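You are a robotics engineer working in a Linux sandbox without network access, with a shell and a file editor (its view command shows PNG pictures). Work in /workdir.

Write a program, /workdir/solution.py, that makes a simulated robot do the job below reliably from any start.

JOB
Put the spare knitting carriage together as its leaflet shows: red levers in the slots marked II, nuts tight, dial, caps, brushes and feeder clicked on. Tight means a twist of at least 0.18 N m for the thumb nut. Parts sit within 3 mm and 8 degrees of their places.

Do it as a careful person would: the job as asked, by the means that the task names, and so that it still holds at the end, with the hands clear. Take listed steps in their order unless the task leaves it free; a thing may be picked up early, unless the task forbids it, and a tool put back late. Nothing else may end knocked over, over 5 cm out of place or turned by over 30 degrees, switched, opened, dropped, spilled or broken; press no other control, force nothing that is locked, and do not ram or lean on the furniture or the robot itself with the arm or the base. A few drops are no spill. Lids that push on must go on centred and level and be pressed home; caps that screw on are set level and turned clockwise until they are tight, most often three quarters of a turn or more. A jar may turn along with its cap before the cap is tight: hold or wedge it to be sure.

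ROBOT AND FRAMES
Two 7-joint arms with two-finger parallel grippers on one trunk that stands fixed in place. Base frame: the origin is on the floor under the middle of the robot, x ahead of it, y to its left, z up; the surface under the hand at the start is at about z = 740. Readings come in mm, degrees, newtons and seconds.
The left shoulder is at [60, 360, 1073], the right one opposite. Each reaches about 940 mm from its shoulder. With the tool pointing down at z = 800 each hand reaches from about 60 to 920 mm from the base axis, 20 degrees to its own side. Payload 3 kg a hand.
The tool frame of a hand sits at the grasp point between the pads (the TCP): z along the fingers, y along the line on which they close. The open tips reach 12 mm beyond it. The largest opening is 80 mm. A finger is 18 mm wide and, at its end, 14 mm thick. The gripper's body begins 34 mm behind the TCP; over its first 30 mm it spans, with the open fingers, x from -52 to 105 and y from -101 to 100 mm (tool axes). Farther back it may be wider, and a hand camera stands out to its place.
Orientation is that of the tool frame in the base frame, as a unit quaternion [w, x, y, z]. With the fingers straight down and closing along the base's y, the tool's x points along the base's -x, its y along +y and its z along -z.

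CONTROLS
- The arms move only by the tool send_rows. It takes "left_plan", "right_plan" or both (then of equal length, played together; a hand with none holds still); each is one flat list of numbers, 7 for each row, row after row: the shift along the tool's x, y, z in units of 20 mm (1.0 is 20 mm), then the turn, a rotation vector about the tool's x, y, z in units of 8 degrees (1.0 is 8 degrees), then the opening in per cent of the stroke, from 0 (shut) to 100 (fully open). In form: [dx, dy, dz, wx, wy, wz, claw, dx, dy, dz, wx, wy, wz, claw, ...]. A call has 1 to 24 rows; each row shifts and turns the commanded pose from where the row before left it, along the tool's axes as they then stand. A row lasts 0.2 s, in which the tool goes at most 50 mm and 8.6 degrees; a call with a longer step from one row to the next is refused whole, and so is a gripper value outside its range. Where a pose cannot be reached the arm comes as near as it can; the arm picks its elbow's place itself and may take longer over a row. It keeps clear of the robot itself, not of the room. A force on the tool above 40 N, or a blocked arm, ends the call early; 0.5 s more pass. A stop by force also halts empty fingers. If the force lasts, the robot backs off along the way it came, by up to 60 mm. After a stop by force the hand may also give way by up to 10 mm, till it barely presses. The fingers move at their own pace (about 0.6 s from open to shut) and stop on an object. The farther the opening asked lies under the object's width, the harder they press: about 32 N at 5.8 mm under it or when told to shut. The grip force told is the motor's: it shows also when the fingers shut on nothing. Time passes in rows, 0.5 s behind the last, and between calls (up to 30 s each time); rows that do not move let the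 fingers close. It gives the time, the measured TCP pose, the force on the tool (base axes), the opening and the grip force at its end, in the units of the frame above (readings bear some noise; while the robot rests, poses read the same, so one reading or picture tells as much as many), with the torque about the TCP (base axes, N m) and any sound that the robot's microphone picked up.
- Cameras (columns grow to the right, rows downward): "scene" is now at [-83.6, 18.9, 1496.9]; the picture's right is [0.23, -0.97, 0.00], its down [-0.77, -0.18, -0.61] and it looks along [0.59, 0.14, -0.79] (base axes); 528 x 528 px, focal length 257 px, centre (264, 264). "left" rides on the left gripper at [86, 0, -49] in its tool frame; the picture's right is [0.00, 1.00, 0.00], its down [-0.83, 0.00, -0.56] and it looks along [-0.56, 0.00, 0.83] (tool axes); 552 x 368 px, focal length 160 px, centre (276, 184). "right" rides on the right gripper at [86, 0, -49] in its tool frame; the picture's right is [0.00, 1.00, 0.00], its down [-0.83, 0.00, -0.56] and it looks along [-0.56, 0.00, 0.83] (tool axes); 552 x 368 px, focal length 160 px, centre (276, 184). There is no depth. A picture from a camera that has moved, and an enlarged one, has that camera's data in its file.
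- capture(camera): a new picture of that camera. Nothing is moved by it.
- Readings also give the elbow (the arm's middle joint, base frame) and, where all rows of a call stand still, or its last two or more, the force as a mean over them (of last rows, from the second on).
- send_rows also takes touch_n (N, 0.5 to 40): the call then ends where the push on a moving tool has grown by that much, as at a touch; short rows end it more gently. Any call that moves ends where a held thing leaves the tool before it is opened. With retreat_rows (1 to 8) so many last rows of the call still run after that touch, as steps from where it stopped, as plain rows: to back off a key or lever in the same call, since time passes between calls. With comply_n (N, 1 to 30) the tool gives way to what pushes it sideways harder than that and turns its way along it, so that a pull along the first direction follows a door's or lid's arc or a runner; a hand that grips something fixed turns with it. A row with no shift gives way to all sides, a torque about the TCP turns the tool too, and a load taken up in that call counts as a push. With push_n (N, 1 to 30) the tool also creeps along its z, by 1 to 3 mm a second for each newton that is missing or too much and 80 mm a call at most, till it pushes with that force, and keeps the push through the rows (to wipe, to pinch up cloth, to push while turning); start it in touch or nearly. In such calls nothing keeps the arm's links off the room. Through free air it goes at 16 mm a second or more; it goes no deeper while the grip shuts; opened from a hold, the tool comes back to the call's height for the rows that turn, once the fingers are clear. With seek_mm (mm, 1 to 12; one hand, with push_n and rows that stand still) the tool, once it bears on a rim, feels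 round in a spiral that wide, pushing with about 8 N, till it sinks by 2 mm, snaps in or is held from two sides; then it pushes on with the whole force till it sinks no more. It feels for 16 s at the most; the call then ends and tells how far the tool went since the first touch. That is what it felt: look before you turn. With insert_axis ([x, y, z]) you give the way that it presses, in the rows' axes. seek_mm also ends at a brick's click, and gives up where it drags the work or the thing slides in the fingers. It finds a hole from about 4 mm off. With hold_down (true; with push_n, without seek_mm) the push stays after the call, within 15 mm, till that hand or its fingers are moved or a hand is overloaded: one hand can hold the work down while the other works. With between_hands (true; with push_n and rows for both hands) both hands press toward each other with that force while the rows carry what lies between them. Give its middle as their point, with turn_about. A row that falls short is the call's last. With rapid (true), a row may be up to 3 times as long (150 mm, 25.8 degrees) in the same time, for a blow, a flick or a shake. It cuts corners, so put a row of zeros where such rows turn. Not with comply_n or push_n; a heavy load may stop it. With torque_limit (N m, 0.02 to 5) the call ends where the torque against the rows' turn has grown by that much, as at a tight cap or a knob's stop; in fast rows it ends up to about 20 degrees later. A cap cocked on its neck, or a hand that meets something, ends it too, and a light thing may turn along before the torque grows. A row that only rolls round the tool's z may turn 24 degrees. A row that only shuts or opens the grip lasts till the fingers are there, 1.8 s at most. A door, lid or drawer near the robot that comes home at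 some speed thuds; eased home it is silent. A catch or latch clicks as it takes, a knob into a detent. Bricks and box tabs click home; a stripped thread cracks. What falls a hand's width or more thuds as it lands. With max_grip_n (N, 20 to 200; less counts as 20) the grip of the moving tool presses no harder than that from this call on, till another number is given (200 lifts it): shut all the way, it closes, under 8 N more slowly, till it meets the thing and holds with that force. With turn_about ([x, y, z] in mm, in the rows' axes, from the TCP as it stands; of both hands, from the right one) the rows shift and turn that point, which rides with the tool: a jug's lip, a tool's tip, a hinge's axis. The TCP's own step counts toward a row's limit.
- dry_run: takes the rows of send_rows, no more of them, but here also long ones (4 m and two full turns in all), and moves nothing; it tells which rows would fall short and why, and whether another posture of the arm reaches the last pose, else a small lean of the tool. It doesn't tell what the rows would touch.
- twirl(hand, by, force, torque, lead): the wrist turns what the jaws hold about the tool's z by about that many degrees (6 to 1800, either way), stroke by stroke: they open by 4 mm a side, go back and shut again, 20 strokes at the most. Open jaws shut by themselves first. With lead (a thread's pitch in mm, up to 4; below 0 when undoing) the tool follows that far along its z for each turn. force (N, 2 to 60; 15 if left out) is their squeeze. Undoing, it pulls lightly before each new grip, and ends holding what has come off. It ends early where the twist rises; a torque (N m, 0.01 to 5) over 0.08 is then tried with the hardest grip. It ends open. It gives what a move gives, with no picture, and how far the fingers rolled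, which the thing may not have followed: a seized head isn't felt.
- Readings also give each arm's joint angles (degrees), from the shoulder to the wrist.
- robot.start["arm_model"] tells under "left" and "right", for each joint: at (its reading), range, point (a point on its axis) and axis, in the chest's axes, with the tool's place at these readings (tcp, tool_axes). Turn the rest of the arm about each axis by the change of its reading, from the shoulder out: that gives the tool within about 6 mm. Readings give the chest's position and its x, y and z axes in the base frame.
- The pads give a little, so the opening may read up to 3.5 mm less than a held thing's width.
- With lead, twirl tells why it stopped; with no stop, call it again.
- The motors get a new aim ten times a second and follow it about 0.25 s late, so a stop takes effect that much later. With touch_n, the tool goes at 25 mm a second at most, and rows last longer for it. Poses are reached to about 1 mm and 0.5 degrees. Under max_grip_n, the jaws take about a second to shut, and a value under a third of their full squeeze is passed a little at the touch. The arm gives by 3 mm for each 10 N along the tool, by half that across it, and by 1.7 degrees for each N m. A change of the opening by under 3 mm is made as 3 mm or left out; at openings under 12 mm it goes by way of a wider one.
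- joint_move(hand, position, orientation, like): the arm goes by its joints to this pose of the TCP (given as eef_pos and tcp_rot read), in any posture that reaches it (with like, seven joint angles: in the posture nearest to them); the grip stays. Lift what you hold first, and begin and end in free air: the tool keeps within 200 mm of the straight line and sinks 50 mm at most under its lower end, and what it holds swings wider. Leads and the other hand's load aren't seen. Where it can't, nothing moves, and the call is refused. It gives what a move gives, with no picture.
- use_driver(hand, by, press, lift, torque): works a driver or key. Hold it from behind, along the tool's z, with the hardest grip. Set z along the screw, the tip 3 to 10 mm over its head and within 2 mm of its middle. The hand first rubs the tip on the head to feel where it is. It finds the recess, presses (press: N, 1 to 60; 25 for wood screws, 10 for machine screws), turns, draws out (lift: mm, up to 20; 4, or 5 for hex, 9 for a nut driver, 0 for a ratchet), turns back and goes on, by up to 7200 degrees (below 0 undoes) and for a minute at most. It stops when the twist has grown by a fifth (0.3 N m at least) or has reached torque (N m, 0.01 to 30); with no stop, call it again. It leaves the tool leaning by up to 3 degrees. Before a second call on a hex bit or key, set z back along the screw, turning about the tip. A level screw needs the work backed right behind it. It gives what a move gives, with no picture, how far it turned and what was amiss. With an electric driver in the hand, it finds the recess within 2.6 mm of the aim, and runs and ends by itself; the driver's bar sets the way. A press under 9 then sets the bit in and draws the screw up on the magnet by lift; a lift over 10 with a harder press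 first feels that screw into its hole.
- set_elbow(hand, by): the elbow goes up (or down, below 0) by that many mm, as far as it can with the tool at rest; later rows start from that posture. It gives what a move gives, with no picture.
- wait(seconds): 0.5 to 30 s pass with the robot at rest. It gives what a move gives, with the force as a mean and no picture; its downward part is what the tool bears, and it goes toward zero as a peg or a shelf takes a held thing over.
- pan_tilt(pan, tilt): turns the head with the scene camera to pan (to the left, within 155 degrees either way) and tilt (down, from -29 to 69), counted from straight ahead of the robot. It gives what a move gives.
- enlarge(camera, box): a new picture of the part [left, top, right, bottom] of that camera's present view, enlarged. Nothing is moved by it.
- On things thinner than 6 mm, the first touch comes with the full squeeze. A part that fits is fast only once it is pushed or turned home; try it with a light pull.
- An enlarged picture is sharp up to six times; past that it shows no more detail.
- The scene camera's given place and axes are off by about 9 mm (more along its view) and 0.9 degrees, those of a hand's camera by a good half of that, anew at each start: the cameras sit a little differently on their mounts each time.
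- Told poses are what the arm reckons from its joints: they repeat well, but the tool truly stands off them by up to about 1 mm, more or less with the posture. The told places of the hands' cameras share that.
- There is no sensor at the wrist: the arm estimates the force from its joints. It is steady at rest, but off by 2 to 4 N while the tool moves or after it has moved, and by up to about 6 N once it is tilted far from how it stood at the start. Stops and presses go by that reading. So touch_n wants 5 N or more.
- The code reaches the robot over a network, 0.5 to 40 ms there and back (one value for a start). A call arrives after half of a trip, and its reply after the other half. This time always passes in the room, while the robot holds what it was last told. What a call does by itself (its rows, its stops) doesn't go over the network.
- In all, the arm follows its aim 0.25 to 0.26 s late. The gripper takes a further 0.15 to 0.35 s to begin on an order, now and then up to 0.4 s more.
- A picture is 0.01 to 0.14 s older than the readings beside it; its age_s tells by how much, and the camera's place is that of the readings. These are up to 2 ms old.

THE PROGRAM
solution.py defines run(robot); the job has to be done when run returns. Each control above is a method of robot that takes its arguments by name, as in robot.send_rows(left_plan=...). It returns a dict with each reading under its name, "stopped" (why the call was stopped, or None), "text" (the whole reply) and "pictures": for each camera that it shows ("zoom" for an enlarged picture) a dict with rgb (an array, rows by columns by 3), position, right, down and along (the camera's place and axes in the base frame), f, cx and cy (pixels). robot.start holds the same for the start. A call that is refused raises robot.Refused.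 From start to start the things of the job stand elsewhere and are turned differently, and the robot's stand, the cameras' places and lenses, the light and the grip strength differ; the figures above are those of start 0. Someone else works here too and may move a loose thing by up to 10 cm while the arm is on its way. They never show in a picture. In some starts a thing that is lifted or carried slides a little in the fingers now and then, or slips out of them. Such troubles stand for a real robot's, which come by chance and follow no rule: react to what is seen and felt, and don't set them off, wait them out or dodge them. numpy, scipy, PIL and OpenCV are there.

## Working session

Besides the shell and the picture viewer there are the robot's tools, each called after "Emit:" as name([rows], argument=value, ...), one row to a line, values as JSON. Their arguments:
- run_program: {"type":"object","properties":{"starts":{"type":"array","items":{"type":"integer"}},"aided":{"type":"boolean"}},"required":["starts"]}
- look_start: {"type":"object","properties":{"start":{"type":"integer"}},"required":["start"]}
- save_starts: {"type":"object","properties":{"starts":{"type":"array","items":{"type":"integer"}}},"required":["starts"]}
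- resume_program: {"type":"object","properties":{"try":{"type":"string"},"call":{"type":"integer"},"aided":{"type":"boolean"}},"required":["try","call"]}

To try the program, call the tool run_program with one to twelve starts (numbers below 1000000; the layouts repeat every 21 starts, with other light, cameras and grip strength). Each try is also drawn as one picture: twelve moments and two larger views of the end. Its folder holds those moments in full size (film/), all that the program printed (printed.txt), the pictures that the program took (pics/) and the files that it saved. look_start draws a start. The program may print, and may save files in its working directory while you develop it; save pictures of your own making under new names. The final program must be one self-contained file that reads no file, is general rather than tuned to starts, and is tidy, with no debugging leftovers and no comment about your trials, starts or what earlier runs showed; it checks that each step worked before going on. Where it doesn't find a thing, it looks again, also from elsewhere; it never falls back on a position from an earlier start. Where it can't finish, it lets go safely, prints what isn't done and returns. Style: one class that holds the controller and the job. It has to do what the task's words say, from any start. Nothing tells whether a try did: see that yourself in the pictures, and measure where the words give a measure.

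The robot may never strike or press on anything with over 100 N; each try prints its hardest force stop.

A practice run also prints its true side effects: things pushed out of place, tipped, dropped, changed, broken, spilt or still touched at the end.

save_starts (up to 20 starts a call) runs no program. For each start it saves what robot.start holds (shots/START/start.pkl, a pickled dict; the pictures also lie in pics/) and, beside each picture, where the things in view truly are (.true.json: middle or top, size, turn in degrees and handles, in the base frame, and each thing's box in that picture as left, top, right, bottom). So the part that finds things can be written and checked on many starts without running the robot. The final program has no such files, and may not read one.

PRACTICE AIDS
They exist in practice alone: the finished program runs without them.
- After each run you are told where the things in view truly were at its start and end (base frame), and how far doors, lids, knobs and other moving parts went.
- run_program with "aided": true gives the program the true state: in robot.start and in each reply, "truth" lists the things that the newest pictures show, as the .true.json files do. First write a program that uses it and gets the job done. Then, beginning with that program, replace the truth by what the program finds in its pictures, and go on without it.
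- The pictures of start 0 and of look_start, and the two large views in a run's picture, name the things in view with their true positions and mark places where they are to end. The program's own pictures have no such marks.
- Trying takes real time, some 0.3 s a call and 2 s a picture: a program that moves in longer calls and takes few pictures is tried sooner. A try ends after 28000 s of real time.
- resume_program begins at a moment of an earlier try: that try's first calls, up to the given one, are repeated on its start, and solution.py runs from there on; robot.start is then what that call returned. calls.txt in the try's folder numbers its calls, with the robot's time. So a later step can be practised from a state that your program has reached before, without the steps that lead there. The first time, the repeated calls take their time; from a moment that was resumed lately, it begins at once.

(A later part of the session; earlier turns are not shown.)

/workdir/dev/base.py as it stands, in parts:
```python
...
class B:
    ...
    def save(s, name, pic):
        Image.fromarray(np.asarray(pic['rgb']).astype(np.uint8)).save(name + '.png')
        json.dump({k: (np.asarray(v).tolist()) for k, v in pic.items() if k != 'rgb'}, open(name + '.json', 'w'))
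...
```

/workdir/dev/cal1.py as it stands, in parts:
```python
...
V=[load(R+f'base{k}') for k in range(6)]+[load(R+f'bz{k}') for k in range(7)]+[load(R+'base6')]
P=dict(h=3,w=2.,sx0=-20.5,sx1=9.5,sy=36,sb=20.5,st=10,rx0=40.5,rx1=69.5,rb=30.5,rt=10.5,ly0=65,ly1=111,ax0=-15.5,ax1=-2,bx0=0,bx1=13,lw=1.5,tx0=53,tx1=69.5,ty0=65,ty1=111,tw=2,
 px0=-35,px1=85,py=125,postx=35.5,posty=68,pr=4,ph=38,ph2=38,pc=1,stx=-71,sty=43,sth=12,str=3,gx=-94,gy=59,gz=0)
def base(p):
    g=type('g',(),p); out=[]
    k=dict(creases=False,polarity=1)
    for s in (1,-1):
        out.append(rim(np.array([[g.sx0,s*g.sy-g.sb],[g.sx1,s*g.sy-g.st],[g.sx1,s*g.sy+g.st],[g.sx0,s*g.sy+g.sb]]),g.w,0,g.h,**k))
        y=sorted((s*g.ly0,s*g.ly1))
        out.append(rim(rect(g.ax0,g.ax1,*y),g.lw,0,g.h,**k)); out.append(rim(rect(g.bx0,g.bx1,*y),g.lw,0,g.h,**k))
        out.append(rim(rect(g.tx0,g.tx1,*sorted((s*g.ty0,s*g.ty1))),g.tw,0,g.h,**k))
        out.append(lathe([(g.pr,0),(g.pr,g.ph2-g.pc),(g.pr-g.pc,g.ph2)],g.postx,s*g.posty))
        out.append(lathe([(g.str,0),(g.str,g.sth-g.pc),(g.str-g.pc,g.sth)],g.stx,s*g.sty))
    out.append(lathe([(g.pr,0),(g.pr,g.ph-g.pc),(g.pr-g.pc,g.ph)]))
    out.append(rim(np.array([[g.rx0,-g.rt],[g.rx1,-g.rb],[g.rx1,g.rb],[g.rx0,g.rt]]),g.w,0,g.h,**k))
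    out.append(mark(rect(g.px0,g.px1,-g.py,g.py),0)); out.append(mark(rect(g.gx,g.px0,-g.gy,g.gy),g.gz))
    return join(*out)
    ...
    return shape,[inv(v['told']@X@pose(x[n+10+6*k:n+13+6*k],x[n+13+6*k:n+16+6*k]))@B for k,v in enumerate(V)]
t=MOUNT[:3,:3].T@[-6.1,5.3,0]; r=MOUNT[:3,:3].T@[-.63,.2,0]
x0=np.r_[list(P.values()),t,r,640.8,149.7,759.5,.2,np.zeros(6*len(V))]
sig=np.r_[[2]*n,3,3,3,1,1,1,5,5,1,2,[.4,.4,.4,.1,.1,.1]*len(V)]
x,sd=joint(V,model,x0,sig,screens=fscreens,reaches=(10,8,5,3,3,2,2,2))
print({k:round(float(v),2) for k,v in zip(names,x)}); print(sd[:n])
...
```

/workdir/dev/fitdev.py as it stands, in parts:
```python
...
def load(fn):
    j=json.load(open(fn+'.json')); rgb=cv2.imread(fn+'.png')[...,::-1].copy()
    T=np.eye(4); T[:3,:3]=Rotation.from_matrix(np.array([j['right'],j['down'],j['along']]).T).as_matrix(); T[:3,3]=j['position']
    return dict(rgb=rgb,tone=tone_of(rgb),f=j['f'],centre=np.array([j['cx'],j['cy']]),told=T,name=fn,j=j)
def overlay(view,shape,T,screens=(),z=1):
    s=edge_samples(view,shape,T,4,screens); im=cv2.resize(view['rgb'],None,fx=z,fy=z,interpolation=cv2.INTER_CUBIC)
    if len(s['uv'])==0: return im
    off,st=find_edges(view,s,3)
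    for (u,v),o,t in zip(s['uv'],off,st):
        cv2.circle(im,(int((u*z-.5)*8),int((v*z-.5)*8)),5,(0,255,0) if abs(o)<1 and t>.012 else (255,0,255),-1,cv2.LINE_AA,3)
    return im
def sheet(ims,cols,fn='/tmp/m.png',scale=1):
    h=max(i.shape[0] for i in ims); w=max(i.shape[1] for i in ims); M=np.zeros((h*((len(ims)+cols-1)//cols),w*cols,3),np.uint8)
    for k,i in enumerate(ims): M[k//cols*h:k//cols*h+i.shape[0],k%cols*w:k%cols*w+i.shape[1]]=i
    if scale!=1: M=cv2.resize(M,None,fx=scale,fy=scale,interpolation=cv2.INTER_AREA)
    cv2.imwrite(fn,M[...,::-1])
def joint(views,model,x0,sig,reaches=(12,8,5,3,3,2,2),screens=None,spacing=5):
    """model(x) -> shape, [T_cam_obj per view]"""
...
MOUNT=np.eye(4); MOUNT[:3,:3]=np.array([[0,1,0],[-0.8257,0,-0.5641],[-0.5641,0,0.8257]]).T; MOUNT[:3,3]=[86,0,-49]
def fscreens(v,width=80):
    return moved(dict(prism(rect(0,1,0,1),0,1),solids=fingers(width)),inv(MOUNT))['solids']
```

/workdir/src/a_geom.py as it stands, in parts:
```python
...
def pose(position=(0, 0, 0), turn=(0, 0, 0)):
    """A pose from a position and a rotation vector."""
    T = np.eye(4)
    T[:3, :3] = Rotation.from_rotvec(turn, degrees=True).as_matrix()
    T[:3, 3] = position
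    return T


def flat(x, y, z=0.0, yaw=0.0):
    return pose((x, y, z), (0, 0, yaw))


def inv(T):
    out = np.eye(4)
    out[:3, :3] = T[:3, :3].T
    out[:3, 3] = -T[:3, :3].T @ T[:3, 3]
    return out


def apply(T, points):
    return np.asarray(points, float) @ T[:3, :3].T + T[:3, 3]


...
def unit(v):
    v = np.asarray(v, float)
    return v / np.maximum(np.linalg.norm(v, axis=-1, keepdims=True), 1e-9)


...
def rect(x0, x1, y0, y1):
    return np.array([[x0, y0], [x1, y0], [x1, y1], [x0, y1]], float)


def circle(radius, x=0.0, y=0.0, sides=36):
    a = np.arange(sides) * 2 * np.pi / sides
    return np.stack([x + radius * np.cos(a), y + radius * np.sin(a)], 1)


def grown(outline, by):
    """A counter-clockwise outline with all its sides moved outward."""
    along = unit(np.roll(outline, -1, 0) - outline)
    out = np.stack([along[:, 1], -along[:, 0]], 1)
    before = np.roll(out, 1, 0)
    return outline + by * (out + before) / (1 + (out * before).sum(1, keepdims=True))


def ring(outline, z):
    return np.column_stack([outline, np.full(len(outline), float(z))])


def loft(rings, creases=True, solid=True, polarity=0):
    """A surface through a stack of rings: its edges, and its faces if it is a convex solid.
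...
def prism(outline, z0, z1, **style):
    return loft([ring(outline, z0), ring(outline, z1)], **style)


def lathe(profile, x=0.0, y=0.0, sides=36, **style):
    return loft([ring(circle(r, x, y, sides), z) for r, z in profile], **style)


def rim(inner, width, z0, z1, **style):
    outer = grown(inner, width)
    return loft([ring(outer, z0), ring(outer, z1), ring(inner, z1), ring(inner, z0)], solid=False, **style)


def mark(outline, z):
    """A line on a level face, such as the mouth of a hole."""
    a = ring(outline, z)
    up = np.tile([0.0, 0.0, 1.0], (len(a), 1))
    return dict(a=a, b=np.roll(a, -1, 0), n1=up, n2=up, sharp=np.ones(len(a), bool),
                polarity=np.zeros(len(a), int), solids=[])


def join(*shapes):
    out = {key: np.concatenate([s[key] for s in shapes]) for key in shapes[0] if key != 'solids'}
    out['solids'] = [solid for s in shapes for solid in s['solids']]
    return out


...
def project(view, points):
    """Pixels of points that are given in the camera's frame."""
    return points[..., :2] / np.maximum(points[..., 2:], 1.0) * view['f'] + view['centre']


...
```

View /tmp/m.png

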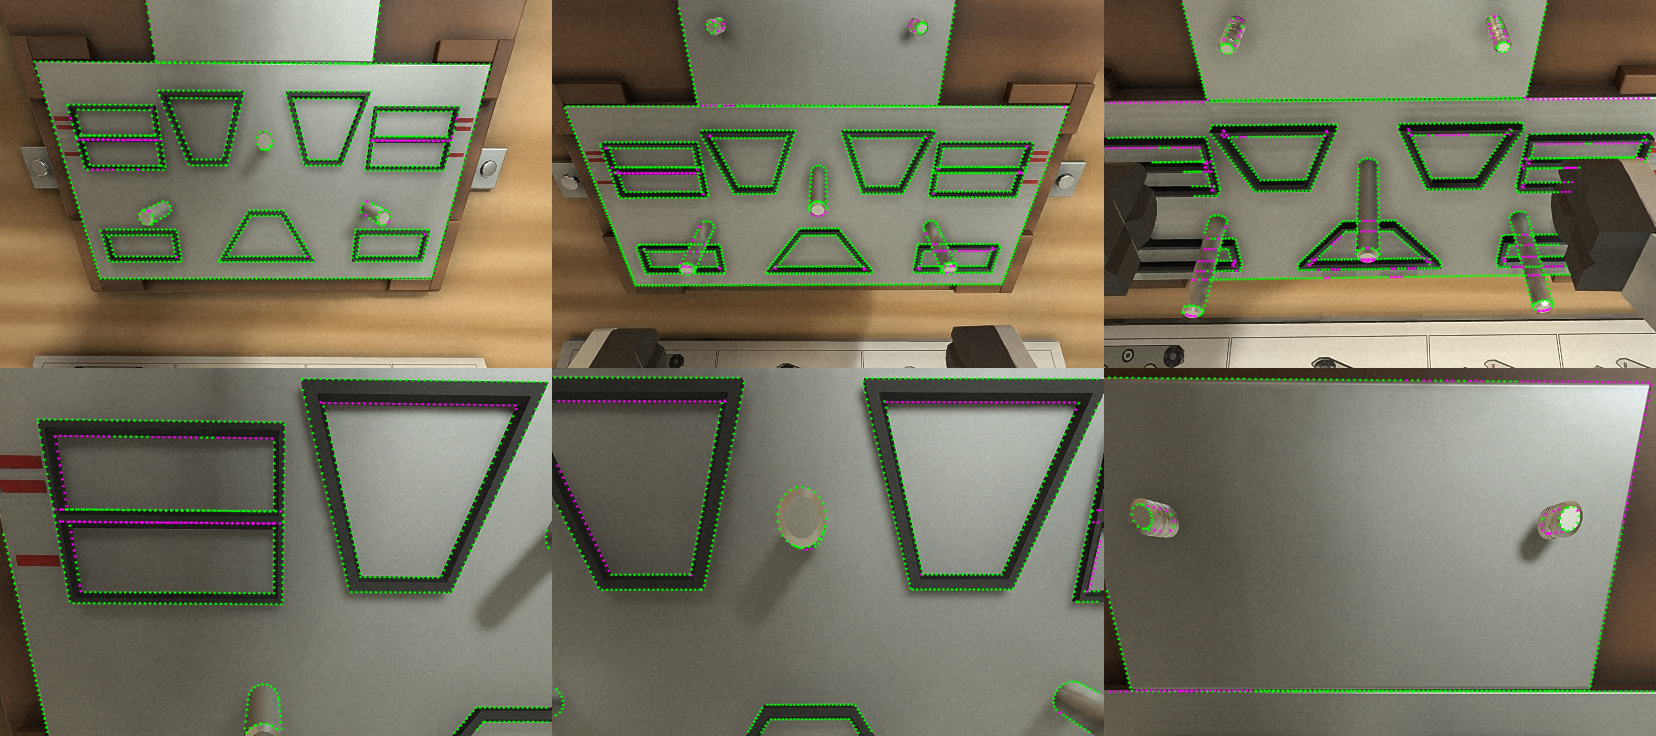

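```bash
cd /workdir; python3 - <<'EOF'
s=open('src/a_geom.py').read()
s=s.replace('''def rim(inner, width, z0, z1, **style):
    outer = grown(inner, width)
    return loft([ring(outer, z0), ring(outer, z1), ring(inner, z1), ring(inner, z0)], solid=False, **style)''','''def rim(inner, width, z0, z1, lead=0.01, depth=0.01, **style):
    """The wall round a pocket, with a lead-in at its inner edge."""
    outer = grown(inner, width)
    return loft([ring(outer, z0), ring(outer, z1), ring(grown(inner, lead), z1), ring(inner, z1 - depth),
                 ring(inner, z0)], solid=False, **style)''')
open('src/a_geom.py','w').write(s)
s=open('dev/cal1.py').read()
s=s.replace("k=dict(creases=False,polarity=1)","k=dict(creases=False,polarity=1,lead=g.lead,depth=g.depth)")
s=s.replace("P=dict(h=3,w=2.,sx0=-20.5,sx1=9.5,sy=36,sb=20.5,st=10,rx0=40.5,rx1=69.5,rb=30.5,rt=10.5,ly0=65,ly1=111,ax0=-15.5,ax1=-2,bx0=0,bx1=13,lw=1.5,tx0=53,tx1=69.5,ty0=65,ty1=111,tw=2,","P=dict(lead=1.2,depth=1.5,h=3.5,w=2.8,sx0=-20.6,sx1=8.6,sy=36,sb=20,st=9.5,rx0=40.4,rx1=67.6,rb=29.4,rt=10.3,ly0=65.4,ly1=110.6,ax0=-15.2,ax1=-3,bx0=-1,bx1=11.2,lw=2,tx0=52.4,tx1=67.6,ty0=65.4,ty1=110.6,tw=2.8,")
s=s.replace("ph=38,ph2=38,pc=1,","ph=40,ph2=40,").replace("g.pc","1.").replace("sth=12","sth=14").replace("(10,8,5,3,3,2,2,2)","(8,5,3,3,2,2,2)")
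s=s.replace("t=MOUNT[:3,:3].T@[-6.1,5.3,0]; r=MOUNT[:3,:3].T@[-.63,.2,0]","t=[4.47,4.69,1.63];r=[.17,.63,.34]").replace("640.8,149.7,759.5,.2","639.8,149.37,759.4,0")
open('dev/cal1.py','w').write(s)
EOF
python3 dev/cal1.py | head -5
python3 - <<'EOF'
import sys; sys.path.insert(0,'dev')
from fitdev import *
R='runs/005_start0/'
a=load(R+'bz1')['rgb'][:130,290:450]; b=load(R+'base4')['rgb'][100:210,280:440]; c=load(R+'bz0')['rgb'][40:170,20:180]
sheet([cv2.resize((255*(x/255.)**.6).astype(np.uint8),None,fx=3,fy=3,interpolation=cv2.INTER_CUBIC) for x in (a,b,c)],3)
EOF
```

```text
median |e| 0.161 inl 0.91
{'lead': 1.0, 'depth': 1.12, 'h': 3.74, 'w': 2.95, 'sx0': -20.54, 'sx1': 8.68, 'sy': 35.98, 'sb': 19.86, 'st': 9.44, 'rx0': 40.44, 'rx1': 67.71, 'rb': 29.16, 'rt': 10.31, 'ly0': 65.42, 'ly1': 110.49, 'ax0': -15.23, 'ax1': -3.12, 'bx0': -1.08, 'bx1': 12.1, 'lw': 1.99, 'tx0': 52.49, 'tx1': 67.64, 'ty0': 65.43, 'ty1': 110.53, 'tw': 2.89, 'px0': -35.69, 'px1': 83.98, 'py': 125.63, 'postx': 35.99, 'posty': 67.97, 'pr': 3.98, 'ph': 40.78, 'ph2': 40.72, 'stx': -70.98, 'sty': 42.97, 'sth': 14.53, 'str': 2.98, 'gx': -93.89, 'gy': 59.91, 'gz': -0.99}
[0.14 0.17 0.1  0.03 0.1  0.1  0.06 0.06 0.05 0.12 0.15 0.1  0.08 0.11 0.18 0.1  0.1  0.11 0.1  0.04 0.14 0.15 0.12 0.19 0.05 0.11 0.17 0.2  0.13 0.12 0.04 0.26 0.2
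 0.15 0.11 0.28 0.05 0.18 0.12 0.16]
[  4.46   4.78   1.6    0.2    0.63   0.33 639.83 149.36 759.41  -0.03] [0.27 0.58 0.84 0.05 0.07 0.08 0.24 0.22 0.95 0.09]
```

View /tmp/m.png

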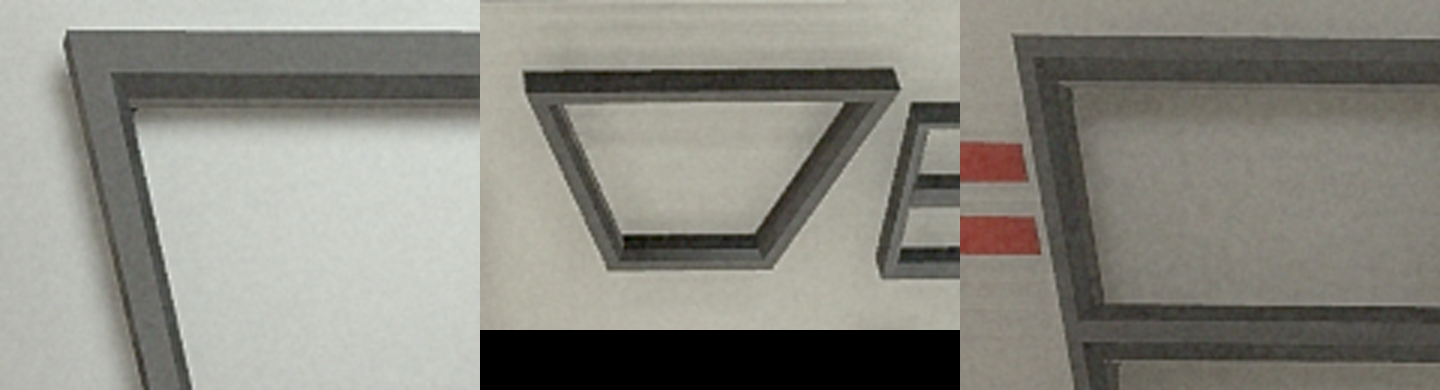

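```bash
cd /workdir; cat > dev/cal2.py <<'EOF'
from fitdev import *
R='runs/005_start0/'
# right camera: rough mount from hand-picked top centres
def px(tile,x,y): return np.array([(x-272*(tile%6))/.85+116,(y-272*(tile//6))/.85+24])
pts={'ring':(748,[px(3,962,146),px(4,1231,150),px(5,1499,145)]),'cap':(756,[px(12,147,688),px(13,414,708),px(14,683,708)]),'trip':(758,[px(6,92,416),px(7,373,440),px(8,680,409)])}
V={n:[load(R+n+'_'+k) for k in 't01'] for n in pts}
def res(x):
    X=pose(x[:3],x[3:6]); out=[]
    for i,(n,(z,uv)) in enumerate(pts.items()):
        for v,q in zip(V[n],uv): out+=list(project(v,apply(inv(v['told']@X),[*x[6+2*i:8+2*i],z]))-q)
    return np.r_[out,x[3:6]*4]
r=least_squares(res,np.r_[np.zeros(6),484,-67,461,-233,650,-135]);print(r.x,r.fun)
np.save('/tmp/xr.npy',r.x[:6])
EOF
python3 dev/cal2.py
cat > dev/cal3.py <<'EOF'
from fitdev import *
R='runs/005_start0/'
XL=np.load('/tmp/x1.npy')[:6]; XR=np.load('/tmp/xr.npy')
def rbox(x0,x1,y0,y1,z0,z1,c):
    o=np.array([[x0+c,y0],[x1-c,y0],[x1,y0+c],[x1,y1-c],[x1-c,y1],[x0+c,y1],[x0,y1-c],[x0,y0+c]])
    return loft([ring(o,z0),ring(o,z1-c),ring(grown(o,-c*.8),z1)],creases=False)
def camf(g): return prism(np.array([[-g.d/2,-g.b],[g.d/2,-g.t],[g.d/2,g.t],[-g.d/2,g.b]]),0,g.h)
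def lever(g): return join(prism(rect(-g.w/2,g.w/2,-g.l/2,g.l/2),0,g.t,creases=False),rbox(-g.w2/2,g.w2/2,g.y0,g.y1,g.t,g.h,g.c))
def trip(g): return join(prism(rect(-g.a/2,g.a/2,-g.a/2,g.a/2),0,g.h),prism(np.array([[g.a/2,-g.n0],[g.l,-g.n1],[g.l,g.n1],[g.a/2,g.n0]]),g.z0,g.z1))
def ringf(g): return join(lathe([(g.r,0),(g.r,g.h-g.c),(g.r-g.c,g.h)]),mark(circle(g.hole),g.h))
def cap(g): return lathe([(g.r,0),(g.r,g.h-g.c),(g.r-g.c,g.h)])
def nut(g): return join(lathe([(g.r0,0),(g.r0,g.z0)]),lathe([(g.r,g.z0),(g.r,g.h-g.c),(g.rt,g.h)]),mark(circle(g.hole),g.h))
def dial(g): return lathe([(g.r,0),(g.r,g.h-g.c),(g.rt,g.h)])
def brush(g): return join(lathe([(g.r0,g.z0),(g.r0,g.z1)]),lathe([(g.r,g.z1),(g.r,g.h-g.c),(g.r-g.c,g.h)]))
def feeder(g): return join(lathe([(g.r,0),(g.r,g.z1-g.c),(g.r-g.c,g.z1)]),lathe([(g.r1,g.z1),(g.r2,g.h)]),mark(circle(g.hole),g.h))
S={'rcam':(camf,dict(d=26,b=28,t=10,h=15),(416,254,-112),'t012'),
'scam':(camf,dict(d=28,b=19,t=9,h=15),(681,-240,236),'t012'),
'hold':(lever,dict(w=11,l=44,t=5,w2=11,y0=10,y1=22,h=32,c=.9),(385,178,18),'t012'),
'slip':(lever,dict(w=14,l=44,t=5,w2=14,y0=10,y1=22,h=32,c=.9),(481,133,133),'t012'),
'trip':(trip,dict(a=18,h=18,n0=4.5,n1=1.5,l=25,z0=8,z1=15),(649.3,-135,62),'t01'),
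'ring':(ringf,dict(r=25,h=8,c=1,hole=4.7),(484,-67,0),'t01'),
'cap':(cap,dict(r=9,h=16,c=1.5),(461,-233,0),'t01'),
'nut':(nut,dict(r0=8,z0=7,r=12.5,rt=11,c=1,h=20,hole=3),(393,86,0),'t01'),
'dial':(dial,dict(r=21.5,rt=20,c=1.5,h=17),(840,-311,0),'t01'),
'brush':(brush,dict(r0=17,z0=1,z1=4,r=8,h=20,c=1.5),(647,-67,0),'t01'),
'feeder':(feeder,dict(r=9,z1=18,c=1.5,r1=4,r2=7,h=26,hole=2.5),(597,-31,0),'t01'),
}
if __name__=='__main__':
  ims=[]
  for name in sys.argv[1:]:
    f,P,(x,y,a),ks=S[name]; names=list(P); n=len(P); V=[load(R+name+'_'+k) for k in ks]
    X=XL if V[0]['j']['hand']=='left' else XR; X=pose(X[:3],X[3:])
    def model(x):
        return f(type('g',(),dict(zip(names,x[:n])))),[inv(v['told']@X@pose(x[n+4+3*k:n+7+3*k]))@flat(*x[n:n+4]) for k,v in enumerate(V)]
    x,sd=joint(V,model,np.r_[list(P.values()),x,y,740,a,np.zeros(3*len(V))],np.r_[[1.]*n,3,3,.7,3,[.4]*3*len(V)],screens=fscreens,reaches=(25,18,12,8,5,3,3,2,2))
    print(name,{k:round(float(v),2) for k,v in zip(names,x)},x[n:n+4],sd[:n].max().round(2))
    shape,Ts=model(x); ims+=[overlay(v,shape,T,fscreens(0))[:,92:460] for v,T in list(zip(V,Ts))[:3]]
  sheet(ims,6,scale=.75)
EOF
python3 dev/cal3.py rcam scam hold slip trip ring cap nut dial brush feeder
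```

```text
[  -1.1     1.76   -2.15    0.2     0.04   -0.24  485.35  -66.32  461.88 -232.48  650.43 -135.04] [ 0.66  0.24  0.41 -1.45 -0.71 -1.58 -0.05  0.12  0.16 -1.64 -0.88 -0.15 -0.67 -0.16 -0.32  2.8   1.52  1.58  0.81  0.14 -0.95]
median |e| 0.335 inl 0.88
rcam {'d': 25.53, 'b': 27.61, 't': 9.94, 'h': 14.25} [ 416.64  253.78  738.09 -112.17] 0.08
median |e| 0.2 inl 0.9
scam {'d': 27.59, 'b': 18.8, 't': 8.95, 'h': 13.94} [ 682.18 -239.76  740.71  235.52] 0.09
median |e| 0.202 inl 0.92
hold {'w': 10.8, 'l': 43.46, 't': 4.94, 'w2': 10.56, 'y0': 9.08, 'y1': 20.78, 'h': 31.15, 'c': 1.15} [386.32 178.1  738.36  17.85] 0.16
median |e| 0.194 inl 0.94
slip {'w': 13.72, 'l': 43.4, 't': 5.18, 'w2': 13.62, 'y0': 9.12, 'y1': 20.81, 'h': 30.91, 'c': 1.15} [482.16 133.14 738.26 132.57] 0.19
median |e| 0.235 inl 0.89
trip {'a': 17.73, 'h': 16.92, 'n0': 4.81, 'n1': 1.47, 'l': 24.8, 'z0': 8.65, 'z1': 14.12} [ 650.81 -135.07  740.59   61.73] 0.16
median |e| 0.299 inl 0.87
ring {'r': 25.98, 'h': 5.87, 'c': -0.0, 'hole': 4.52} [485.39 -66.21 740.94  -0.55] 0.08
median |e| 0.267 inl 0.84
cap {'r': 8.9, 'h': 14.24, 'c': -0.01} [ 462.03 -232.38  740.37   -0.28] 0.11
median |e| 0.327 inl 0.83
nut {'r0': 8.42, 'z0': 6.31, 'r': 12.94, 'rt': 13.01, 'c': 0.98, 'h': 18.5, 'hole': 3.35} [393.45  85.71 738.44  -0.31] 0.97
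median |e| 0.447 inl 0.75
dial {'r': 21.98, 'rt': 22.07, 'c': 1.46, 'h': 15.69} [ 841.57 -310.26  740.21   -1.29] 0.9
median |e| 0.819 inl 0.31
brush {'r0': 15.07, 'z0': 2.76, 'z1': 3.06, 'r': 8.07, 'h': 20.34, 'c': 0.02} [648.45 -66.45 740.57   0.09] 0.49
median |e| 0.344 inl 0.73
feeder {'r': 8.79, 'z1': 16.34, 'c': 0.03, 'r1': 3.4, 'r2': 8.1, 'h': 28.02, 'hole': 2.81} [595.91 -30.28 739.43   0.09] 0.15
```

View /tmp/m.png

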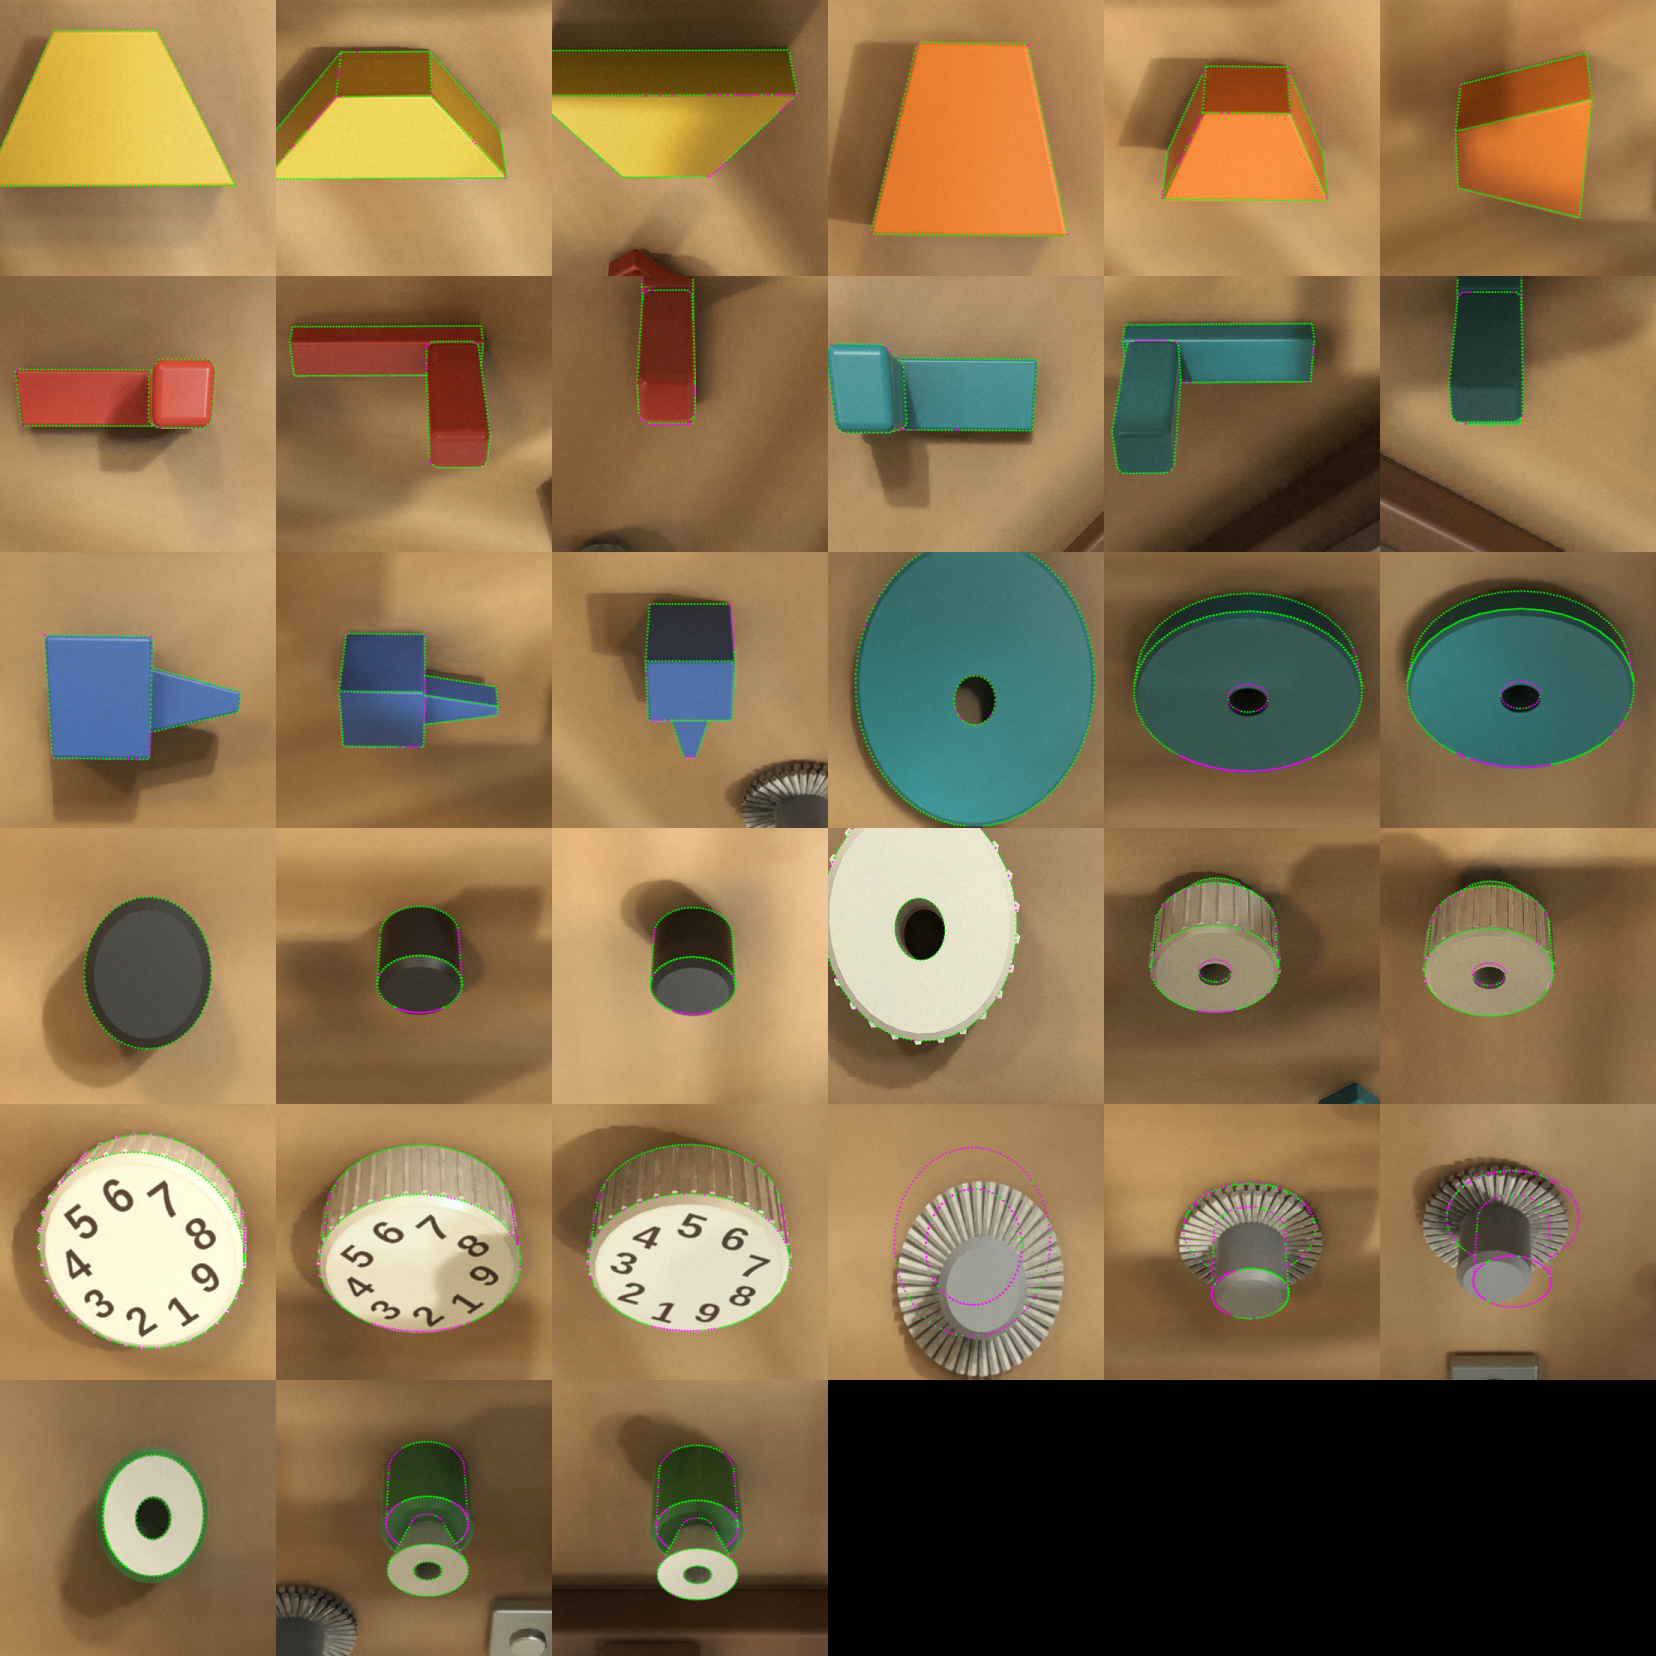

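```bash
cd /workdir; cat >> src/a_geom.py <<'EOF'


def block(outline, z0, z1, bevel, **style):
    """A prism with rounded-off edges."""
    edge = unit(np.roll(outline, -1, 0) - outline)
    cut = np.stack([outline - bevel * np.roll(edge, 1, 0), outline + bevel * edge], 1).reshape(-1, 2)
    inner = grown(cut, -0.8 * bevel)
    return loft([ring(inner, z0), ring(cut, z0 + bevel), ring(cut, z1 - bevel), ring(inner, z1)],
                **{'creases': False, **style})
EOF
cat > dev/cal4.py <<'EOF'
from fitdev import *
R='runs/005_start0/'
XL=np.load('/tmp/x1.npy')[:6]; XR=np.load('/tmp/xr.npy')
XL[:3]+=MOUNT[:3,:3].T@[0,0,-2.1]
K=dict(creases=False)
def camf(g): return block(np.array([[-g.d/2,-g.b],[g.d/2,-g.t],[g.d/2,g.t],[-g.d/2,g.b]]),0,15,g.c)
def lever(g): return join(block(rect(-g.w/2,g.w/2,-g.l/2,g.l/2),0,g.t,g.c0),block(rect(-g.w2/2,g.w2/2,g.y0,g.y1),g.t,32,g.c))
def trip(g): return join(block(rect(-g.a/2,g.a/2,-g.a/2,g.a/2),0,18,g.c),prism(np.array([[g.a/2,-g.n0],[g.l,-g.n1],[g.l,g.n1],[g.a/2,g.n0]]),g.z0,g.z1,**K))
def ringf(g): return join(lathe([(g.r-g.c0,0),(g.r,g.c0),(g.r,8-g.c),(g.r-g.c,8)],**K),mark(circle(g.hole),8))
def cap(g): return lathe([(g.r-g.c0,0),(g.r,g.c0),(g.r,16-g.c),(g.r-g.c,16)],**K)
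def nut(g): return join(lathe([(g.r0,0),(g.r0,g.z0)],**K),lathe([(g.r,g.z0),(g.r,20-g.c),(g.r-g.c,20)],**K),mark(circle(g.hole),20))
def dial(g): return lathe([(g.r,0),(g.r,17-g.c),(g.r-g.c,17)],**K)
def brush(g): return join(lathe([(g.r0,g.z0),(g.r0,g.z1)],**K),lathe([(g.r,g.z1),(g.r,g.h-g.c),(g.r-g.c,g.h)],**K))
def feeder(g): return join(lathe([(g.r,0),(g.r,g.z1-g.c),(g.r-g.c,g.z1)],**K),lathe([(g.r1,g.z1),(g.r2,g.h)]),mark(circle(g.hole),g.h))
S={'rcam':(camf,dict(d=26,b=28,t=10,c=.5),(416.6,253.8,-112),'t012'),
'scam':(camf,dict(d=28,b=19,t=9,c=.5),(682,-239.8,235.5),'t012'),
'hold':(lever,dict(w=11,l=44,t=6,w2=11,y0=9,y1=21,c0=.5,c=1.2),(386.3,178,18),'t012'),
'slip':(lever,dict(w=14,l=44,t=6,w2=14,y0=9,y1=21,c0=.5,c=1.2),(482,133,132.6),'t012'),
'trip':(trip,dict(a=18,c=.5,n0=4.8,n1=1.5,l=25,z0=9,z1=15),(650.8,-135,62),'t01'),
'ring':(ringf,dict(r=26,c=1,c0=.5,hole=4.6),(485.4,-66.2,0),'t01'),
'cap':(cap,dict(r=9,c0=.3,c=1.5),(462,-232.4,0),'t01'),
'nut':(nut,dict(r0=8.4,z0=6.5,r=13,c=1,hole=3.4),(393.5,85.7,0),'t01'),
'dial':(dial,dict(r=22,c=1.5),(841.5,-310.3,0),'t01'),
'brush':(brush,dict(r0=15,z0=1,z1=3.5,r=7.5,h=19,c=1.2),(652.2,-65.3,0),'t01'),
'feeder':(feeder,dict(r=10,z1=18,c=1.5,r1=3.5,r2=8,h=28,hole=2.8),(596,-30.3,0),'t01'),
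}
def run(name,f,P,xya,ks,reaches=(12,8,5,3,3,2,2),tilt=0,sp=1.):
    x,y,a=xya; names=list(P); n=len(P); V=[load(R+name+'_'+k) for k in ks]
    X=XL if V[0]['j']['hand']=='left' else XR; X=pose(X[:3],X[3:])
    def model(x):
        return f(type('g',(),dict(zip(names,x[:n])))),[inv(v['told']@X@pose(x[n+6+3*k:n+9+3*k]))@flat(*x[n:n+4])@pose(turn=(x[n+4],x[n+5],0)) for k,v in enumerate(V)]
    x,sd=joint(V,model,np.r_[list(P.values()),x,y,740,a,0,0,np.zeros(3*len(V))],np.r_[[sp]*n,3,3,.7,3,tilt+.01,tilt+.01,[.4]*3*len(V)],screens=fscreens,reaches=reaches)
    print(name,{k:round(float(v),2) for k,v in zip(names,x)},x[n:n+6],sd[:n].max().round(2))
    shape,Ts=model(x); return [overlay(v,shape,T,fscreens(0)) for v,T in list(zip(V,Ts))]
if __name__=='__main__':
  ims=[]
  for name in sys.argv[1:]: ims+=[i[:,92:460] for i in run(name,*S[name])[:3]]
  sheet(ims[-12:],6,scale=.75)
  import geo
  def C(n):
    v=load(R+n); T=v['told']@pose(XL[:3],XL[3:]); return dict(position=T[:3,3],right=T[:3,0],down=T[:3,1],along=T[:3,2],f=v['f'],cx=v['centre'][0],cy=v['centre'][1])
  def tri(o,T): return apply(inv(T),geo.tri([(C(n),u%552,v%368) for n,u,v in o]))
  T=flat(640,480,740,186)
  for n,o in {'h0':[('cover_t',266,199),('cover_0',820,204),('cover_1',1418,167),('cover_2',255,497)],'hL':[('cover_t',110,130),('cover_0',663,165),('cover_1',1360,258),('cover_2',408,542)],'hR':[('cover_t',410,89),('cover_0',963,139),('cover_1',1313,46),('cover_2',127,565)],
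    'c':[('cover_t',123,286),('cover_0',668,259),('cover_1',1488,270),('cover_2',483,404)],'c2':[('cover_0',570,85),('cover_1',1287,284)],'cb':[('cover_0',587,55),('cover_1',1270,244)],'sock':[('cover_t',217,50),('cover_0',774,127),('cover_1',1305,200),('cover_2',297,590)],'sock2':[('cover_0',768,81),('cover_1',1256,206),('cover_2',298,616)],
    'lug':[('cover_t',202,133),('cover_0',758,187),('cover_1',1360,226),('cover_2',318,560)],'lug2':[('cover_t',310,77),('cover_0',865,153),('cover_1',1315,152),('cover_2',216,590)]}.items(): print('cover',n,tri(o,T))
  T=flat(836,477,740,-86)
  for n,o in {'hL':[('handle_t',664,520),('handle_0',1213,509),('handle_2',687,783)],'hR':[('handle_t',963,517),('handle_0',1519,509),('handle_2',908,948)],'c':[('handle_t',629,488),('handle_0',1181,489),('handle_2',686,737)],'c2':[('handle_0',1294,528),('handle_1',228,815),('handle_2',740,853)],'g':[('handle_t',720,514),('handle_0',1277,577),('handle_1',256,893)]}.items(): print('handle',n,tri(o,T))
  T=flat(366,454,740,239)
  for n,o in {'hL':[('sinker_t',1270,853),('sinker_0',166,1251),('sinker_1',903,1290),('sinker_2',1334,1193)],'hR':[('sinker_t',1458,853),('sinker_0',355,1246),('sinker_1',728,1289),('sinker_2',1344,1332)],'pin':[('sinker_t',1367,920),('sinker_0',263,1302),('sinker_1',815,1261),('sinker_2',1395,1282)],'pinL':[('sinker_t',1194,916),('sinker_0',89,1304),('sinker_1',996,1263)],'pinR':[('sinker_t',1535,915),('sinker_0',433,1293),('sinker_1',633,1262),('sinker_2',1389,1389)],
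   'fl':[('sinker_t',1216,805),('sinker_0',116,1243),('sinker_1',938,1328)],'fr':[('sinker_t',1510,806),('sinker_0',403,1236),('sinker_1',693,1327)],'a':[('sinker_t',1154,893),('sinker_0',47,1280),('sinker_1',1033,1256)],'b':[('sinker_t',1168,933),('sinker_0',59,1307),('sinker_1',1035,1237)],'c':[('sinker_t',1197,955),('sinker_0',88,1319),('sinker_1',1016,1224)],'d':[('sinker_t',1230,840),('sinker_1',943,1296)]}.items(): print('sinker',n,tri(o,T))
EOF
python3 dev/cal4.py rcam scam hold slip trip ring cap nut dial brush feeder
```

```text
median |e| 0.257 inl 0.67
rcam {'d': 25.59, 'b': 27.66, 't': 9.86, 'c': 0.02} [ 416.76  253.8   739.47 -112.16    0.      0.  ] 0.08
median |e| 0.13 inl 0.98
scam {'d': 27.64, 'b': 18.85, 't': 8.93, 'c': 0.69} [ 682.17 -239.76  740.19  235.5     0.      0.  ] 0.08
median |e| 0.192 inl 0.9
hold {'w': 10.84, 'l': 43.62, 't': 5.26, 'w2': 10.58, 'y0': 9.15, 'y1': 20.74, 'c0': 0.2, 'c': 0.85} [386.3  178.1  739.75  17.83  -0.    -0.  ] 0.33
median |e| 0.174 inl 0.92
slip {'w': 13.84, 'l': 43.69, 't': 5.58, 'w2': 13.61, 'y0': 9.07, 'y1': 20.85, 'c0': 0.28, 'c': 1.15} [482.23 133.03 739.23 132.57  -0.     0.  ] 0.24
median |e| 0.198 inl 0.93
trip {'a': 17.72, 'c': 0.68, 'n0': 4.78, 'n1': 1.43, 'l': 24.84, 'z0': 9.2, 'z1': 14.79} [ 650.78 -135.12  740.2    61.77   -0.     -0.  ] 0.16
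median |e| 0.252 inl 0.97
ring {'r': 25.83, 'c': 0.96, 'c0': 0.76, 'hole': 4.48} [485.38 -66.25 740.31  -0.17  -0.    -0.  ] 0.14
median |e| 0.155 inl 0.95
cap {'r': 8.86, 'c0': 0.24, 'c': 1.35} [ 462.02 -232.4   740.26    0.01    0.     -0.  ] 0.48
median |e| 0.193 inl 0.92
nut {'r0': 8.08, 'z0': 6.82, 'r': 13.0, 'c': 0.98, 'hole': 3.3} [393.56  85.58 739.63  -0.12   0.    -0.  ] 0.13
median |e| 0.283 inl 0.81
dial {'r': 22.0, 'c': 1.28} [ 841.6  -310.22  740.2    -1.3    -0.     -0.  ] 0.18
median |e| 0.555 inl 0.55
brush {'r0': 15.51, 'z0': 1.29, 'z1': 4.03, 'r': 7.88, 'h': 19.02, 'c': 1.26} [652.8  -65.29 740.41  -0.19  -0.    -0.  ] 0.6
median |e| 0.261 inl 0.96
feeder {'r': 9.86, 'z1': 17.88, 'c': 1.12, 'r1': 4.46, 'r2': 8.11, 'h': 26.97, 'hole': 2.8} [596.03 -30.2  740.23   0.61  -0.    -0.  ] 0.27
cover h0 [-25.2    0.41  22.56]
cover hL [10.75 68.8  22.42]
cover hR [ 10.87 -67.79  22.38]
cover c [-61.41  90.24  23.15]
cover c2 [58.18 90.78 22.08]
cover cb [67.21 82.55  6.5 ]
cover sock [31.09 13.31 26.98]
cover sock2 [54.16 12.01 27.27]
cover lug [ 4.52 24.65 34.3 ]
cover lug2 [ 18.16 -23.64  33.63]
handle hL [  0.38 -67.33   6.16]
handle hR [ 0.61 68.71  7.26]
handle c [-11.96 -79.06   4.8 ]
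handle c2 [ 12.72 -32.36   6.37]
handle g [ -0.4  -31.15  45.29]
sinker hL [ 14.82  32.42 -18.71]
sinker hR [  9.9  -31.65  29.25]
sinker pin [-13.24   0.39  10.73]
sinker pinL [-11.79  81.57  11.76]
sinker pinR [ -9.33 -57.84  53.16]
sinker fl [26.34 60.03 15.24]
sinker fr [ 26.64 -59.28  12.91]
sinker a [ -4.79 103.77   0.72]
sinker b [-19.94 100.21   4.53]
sinker c [-28.85  88.4    5.37]
sinker d [16.86 62.39  2.81]
```

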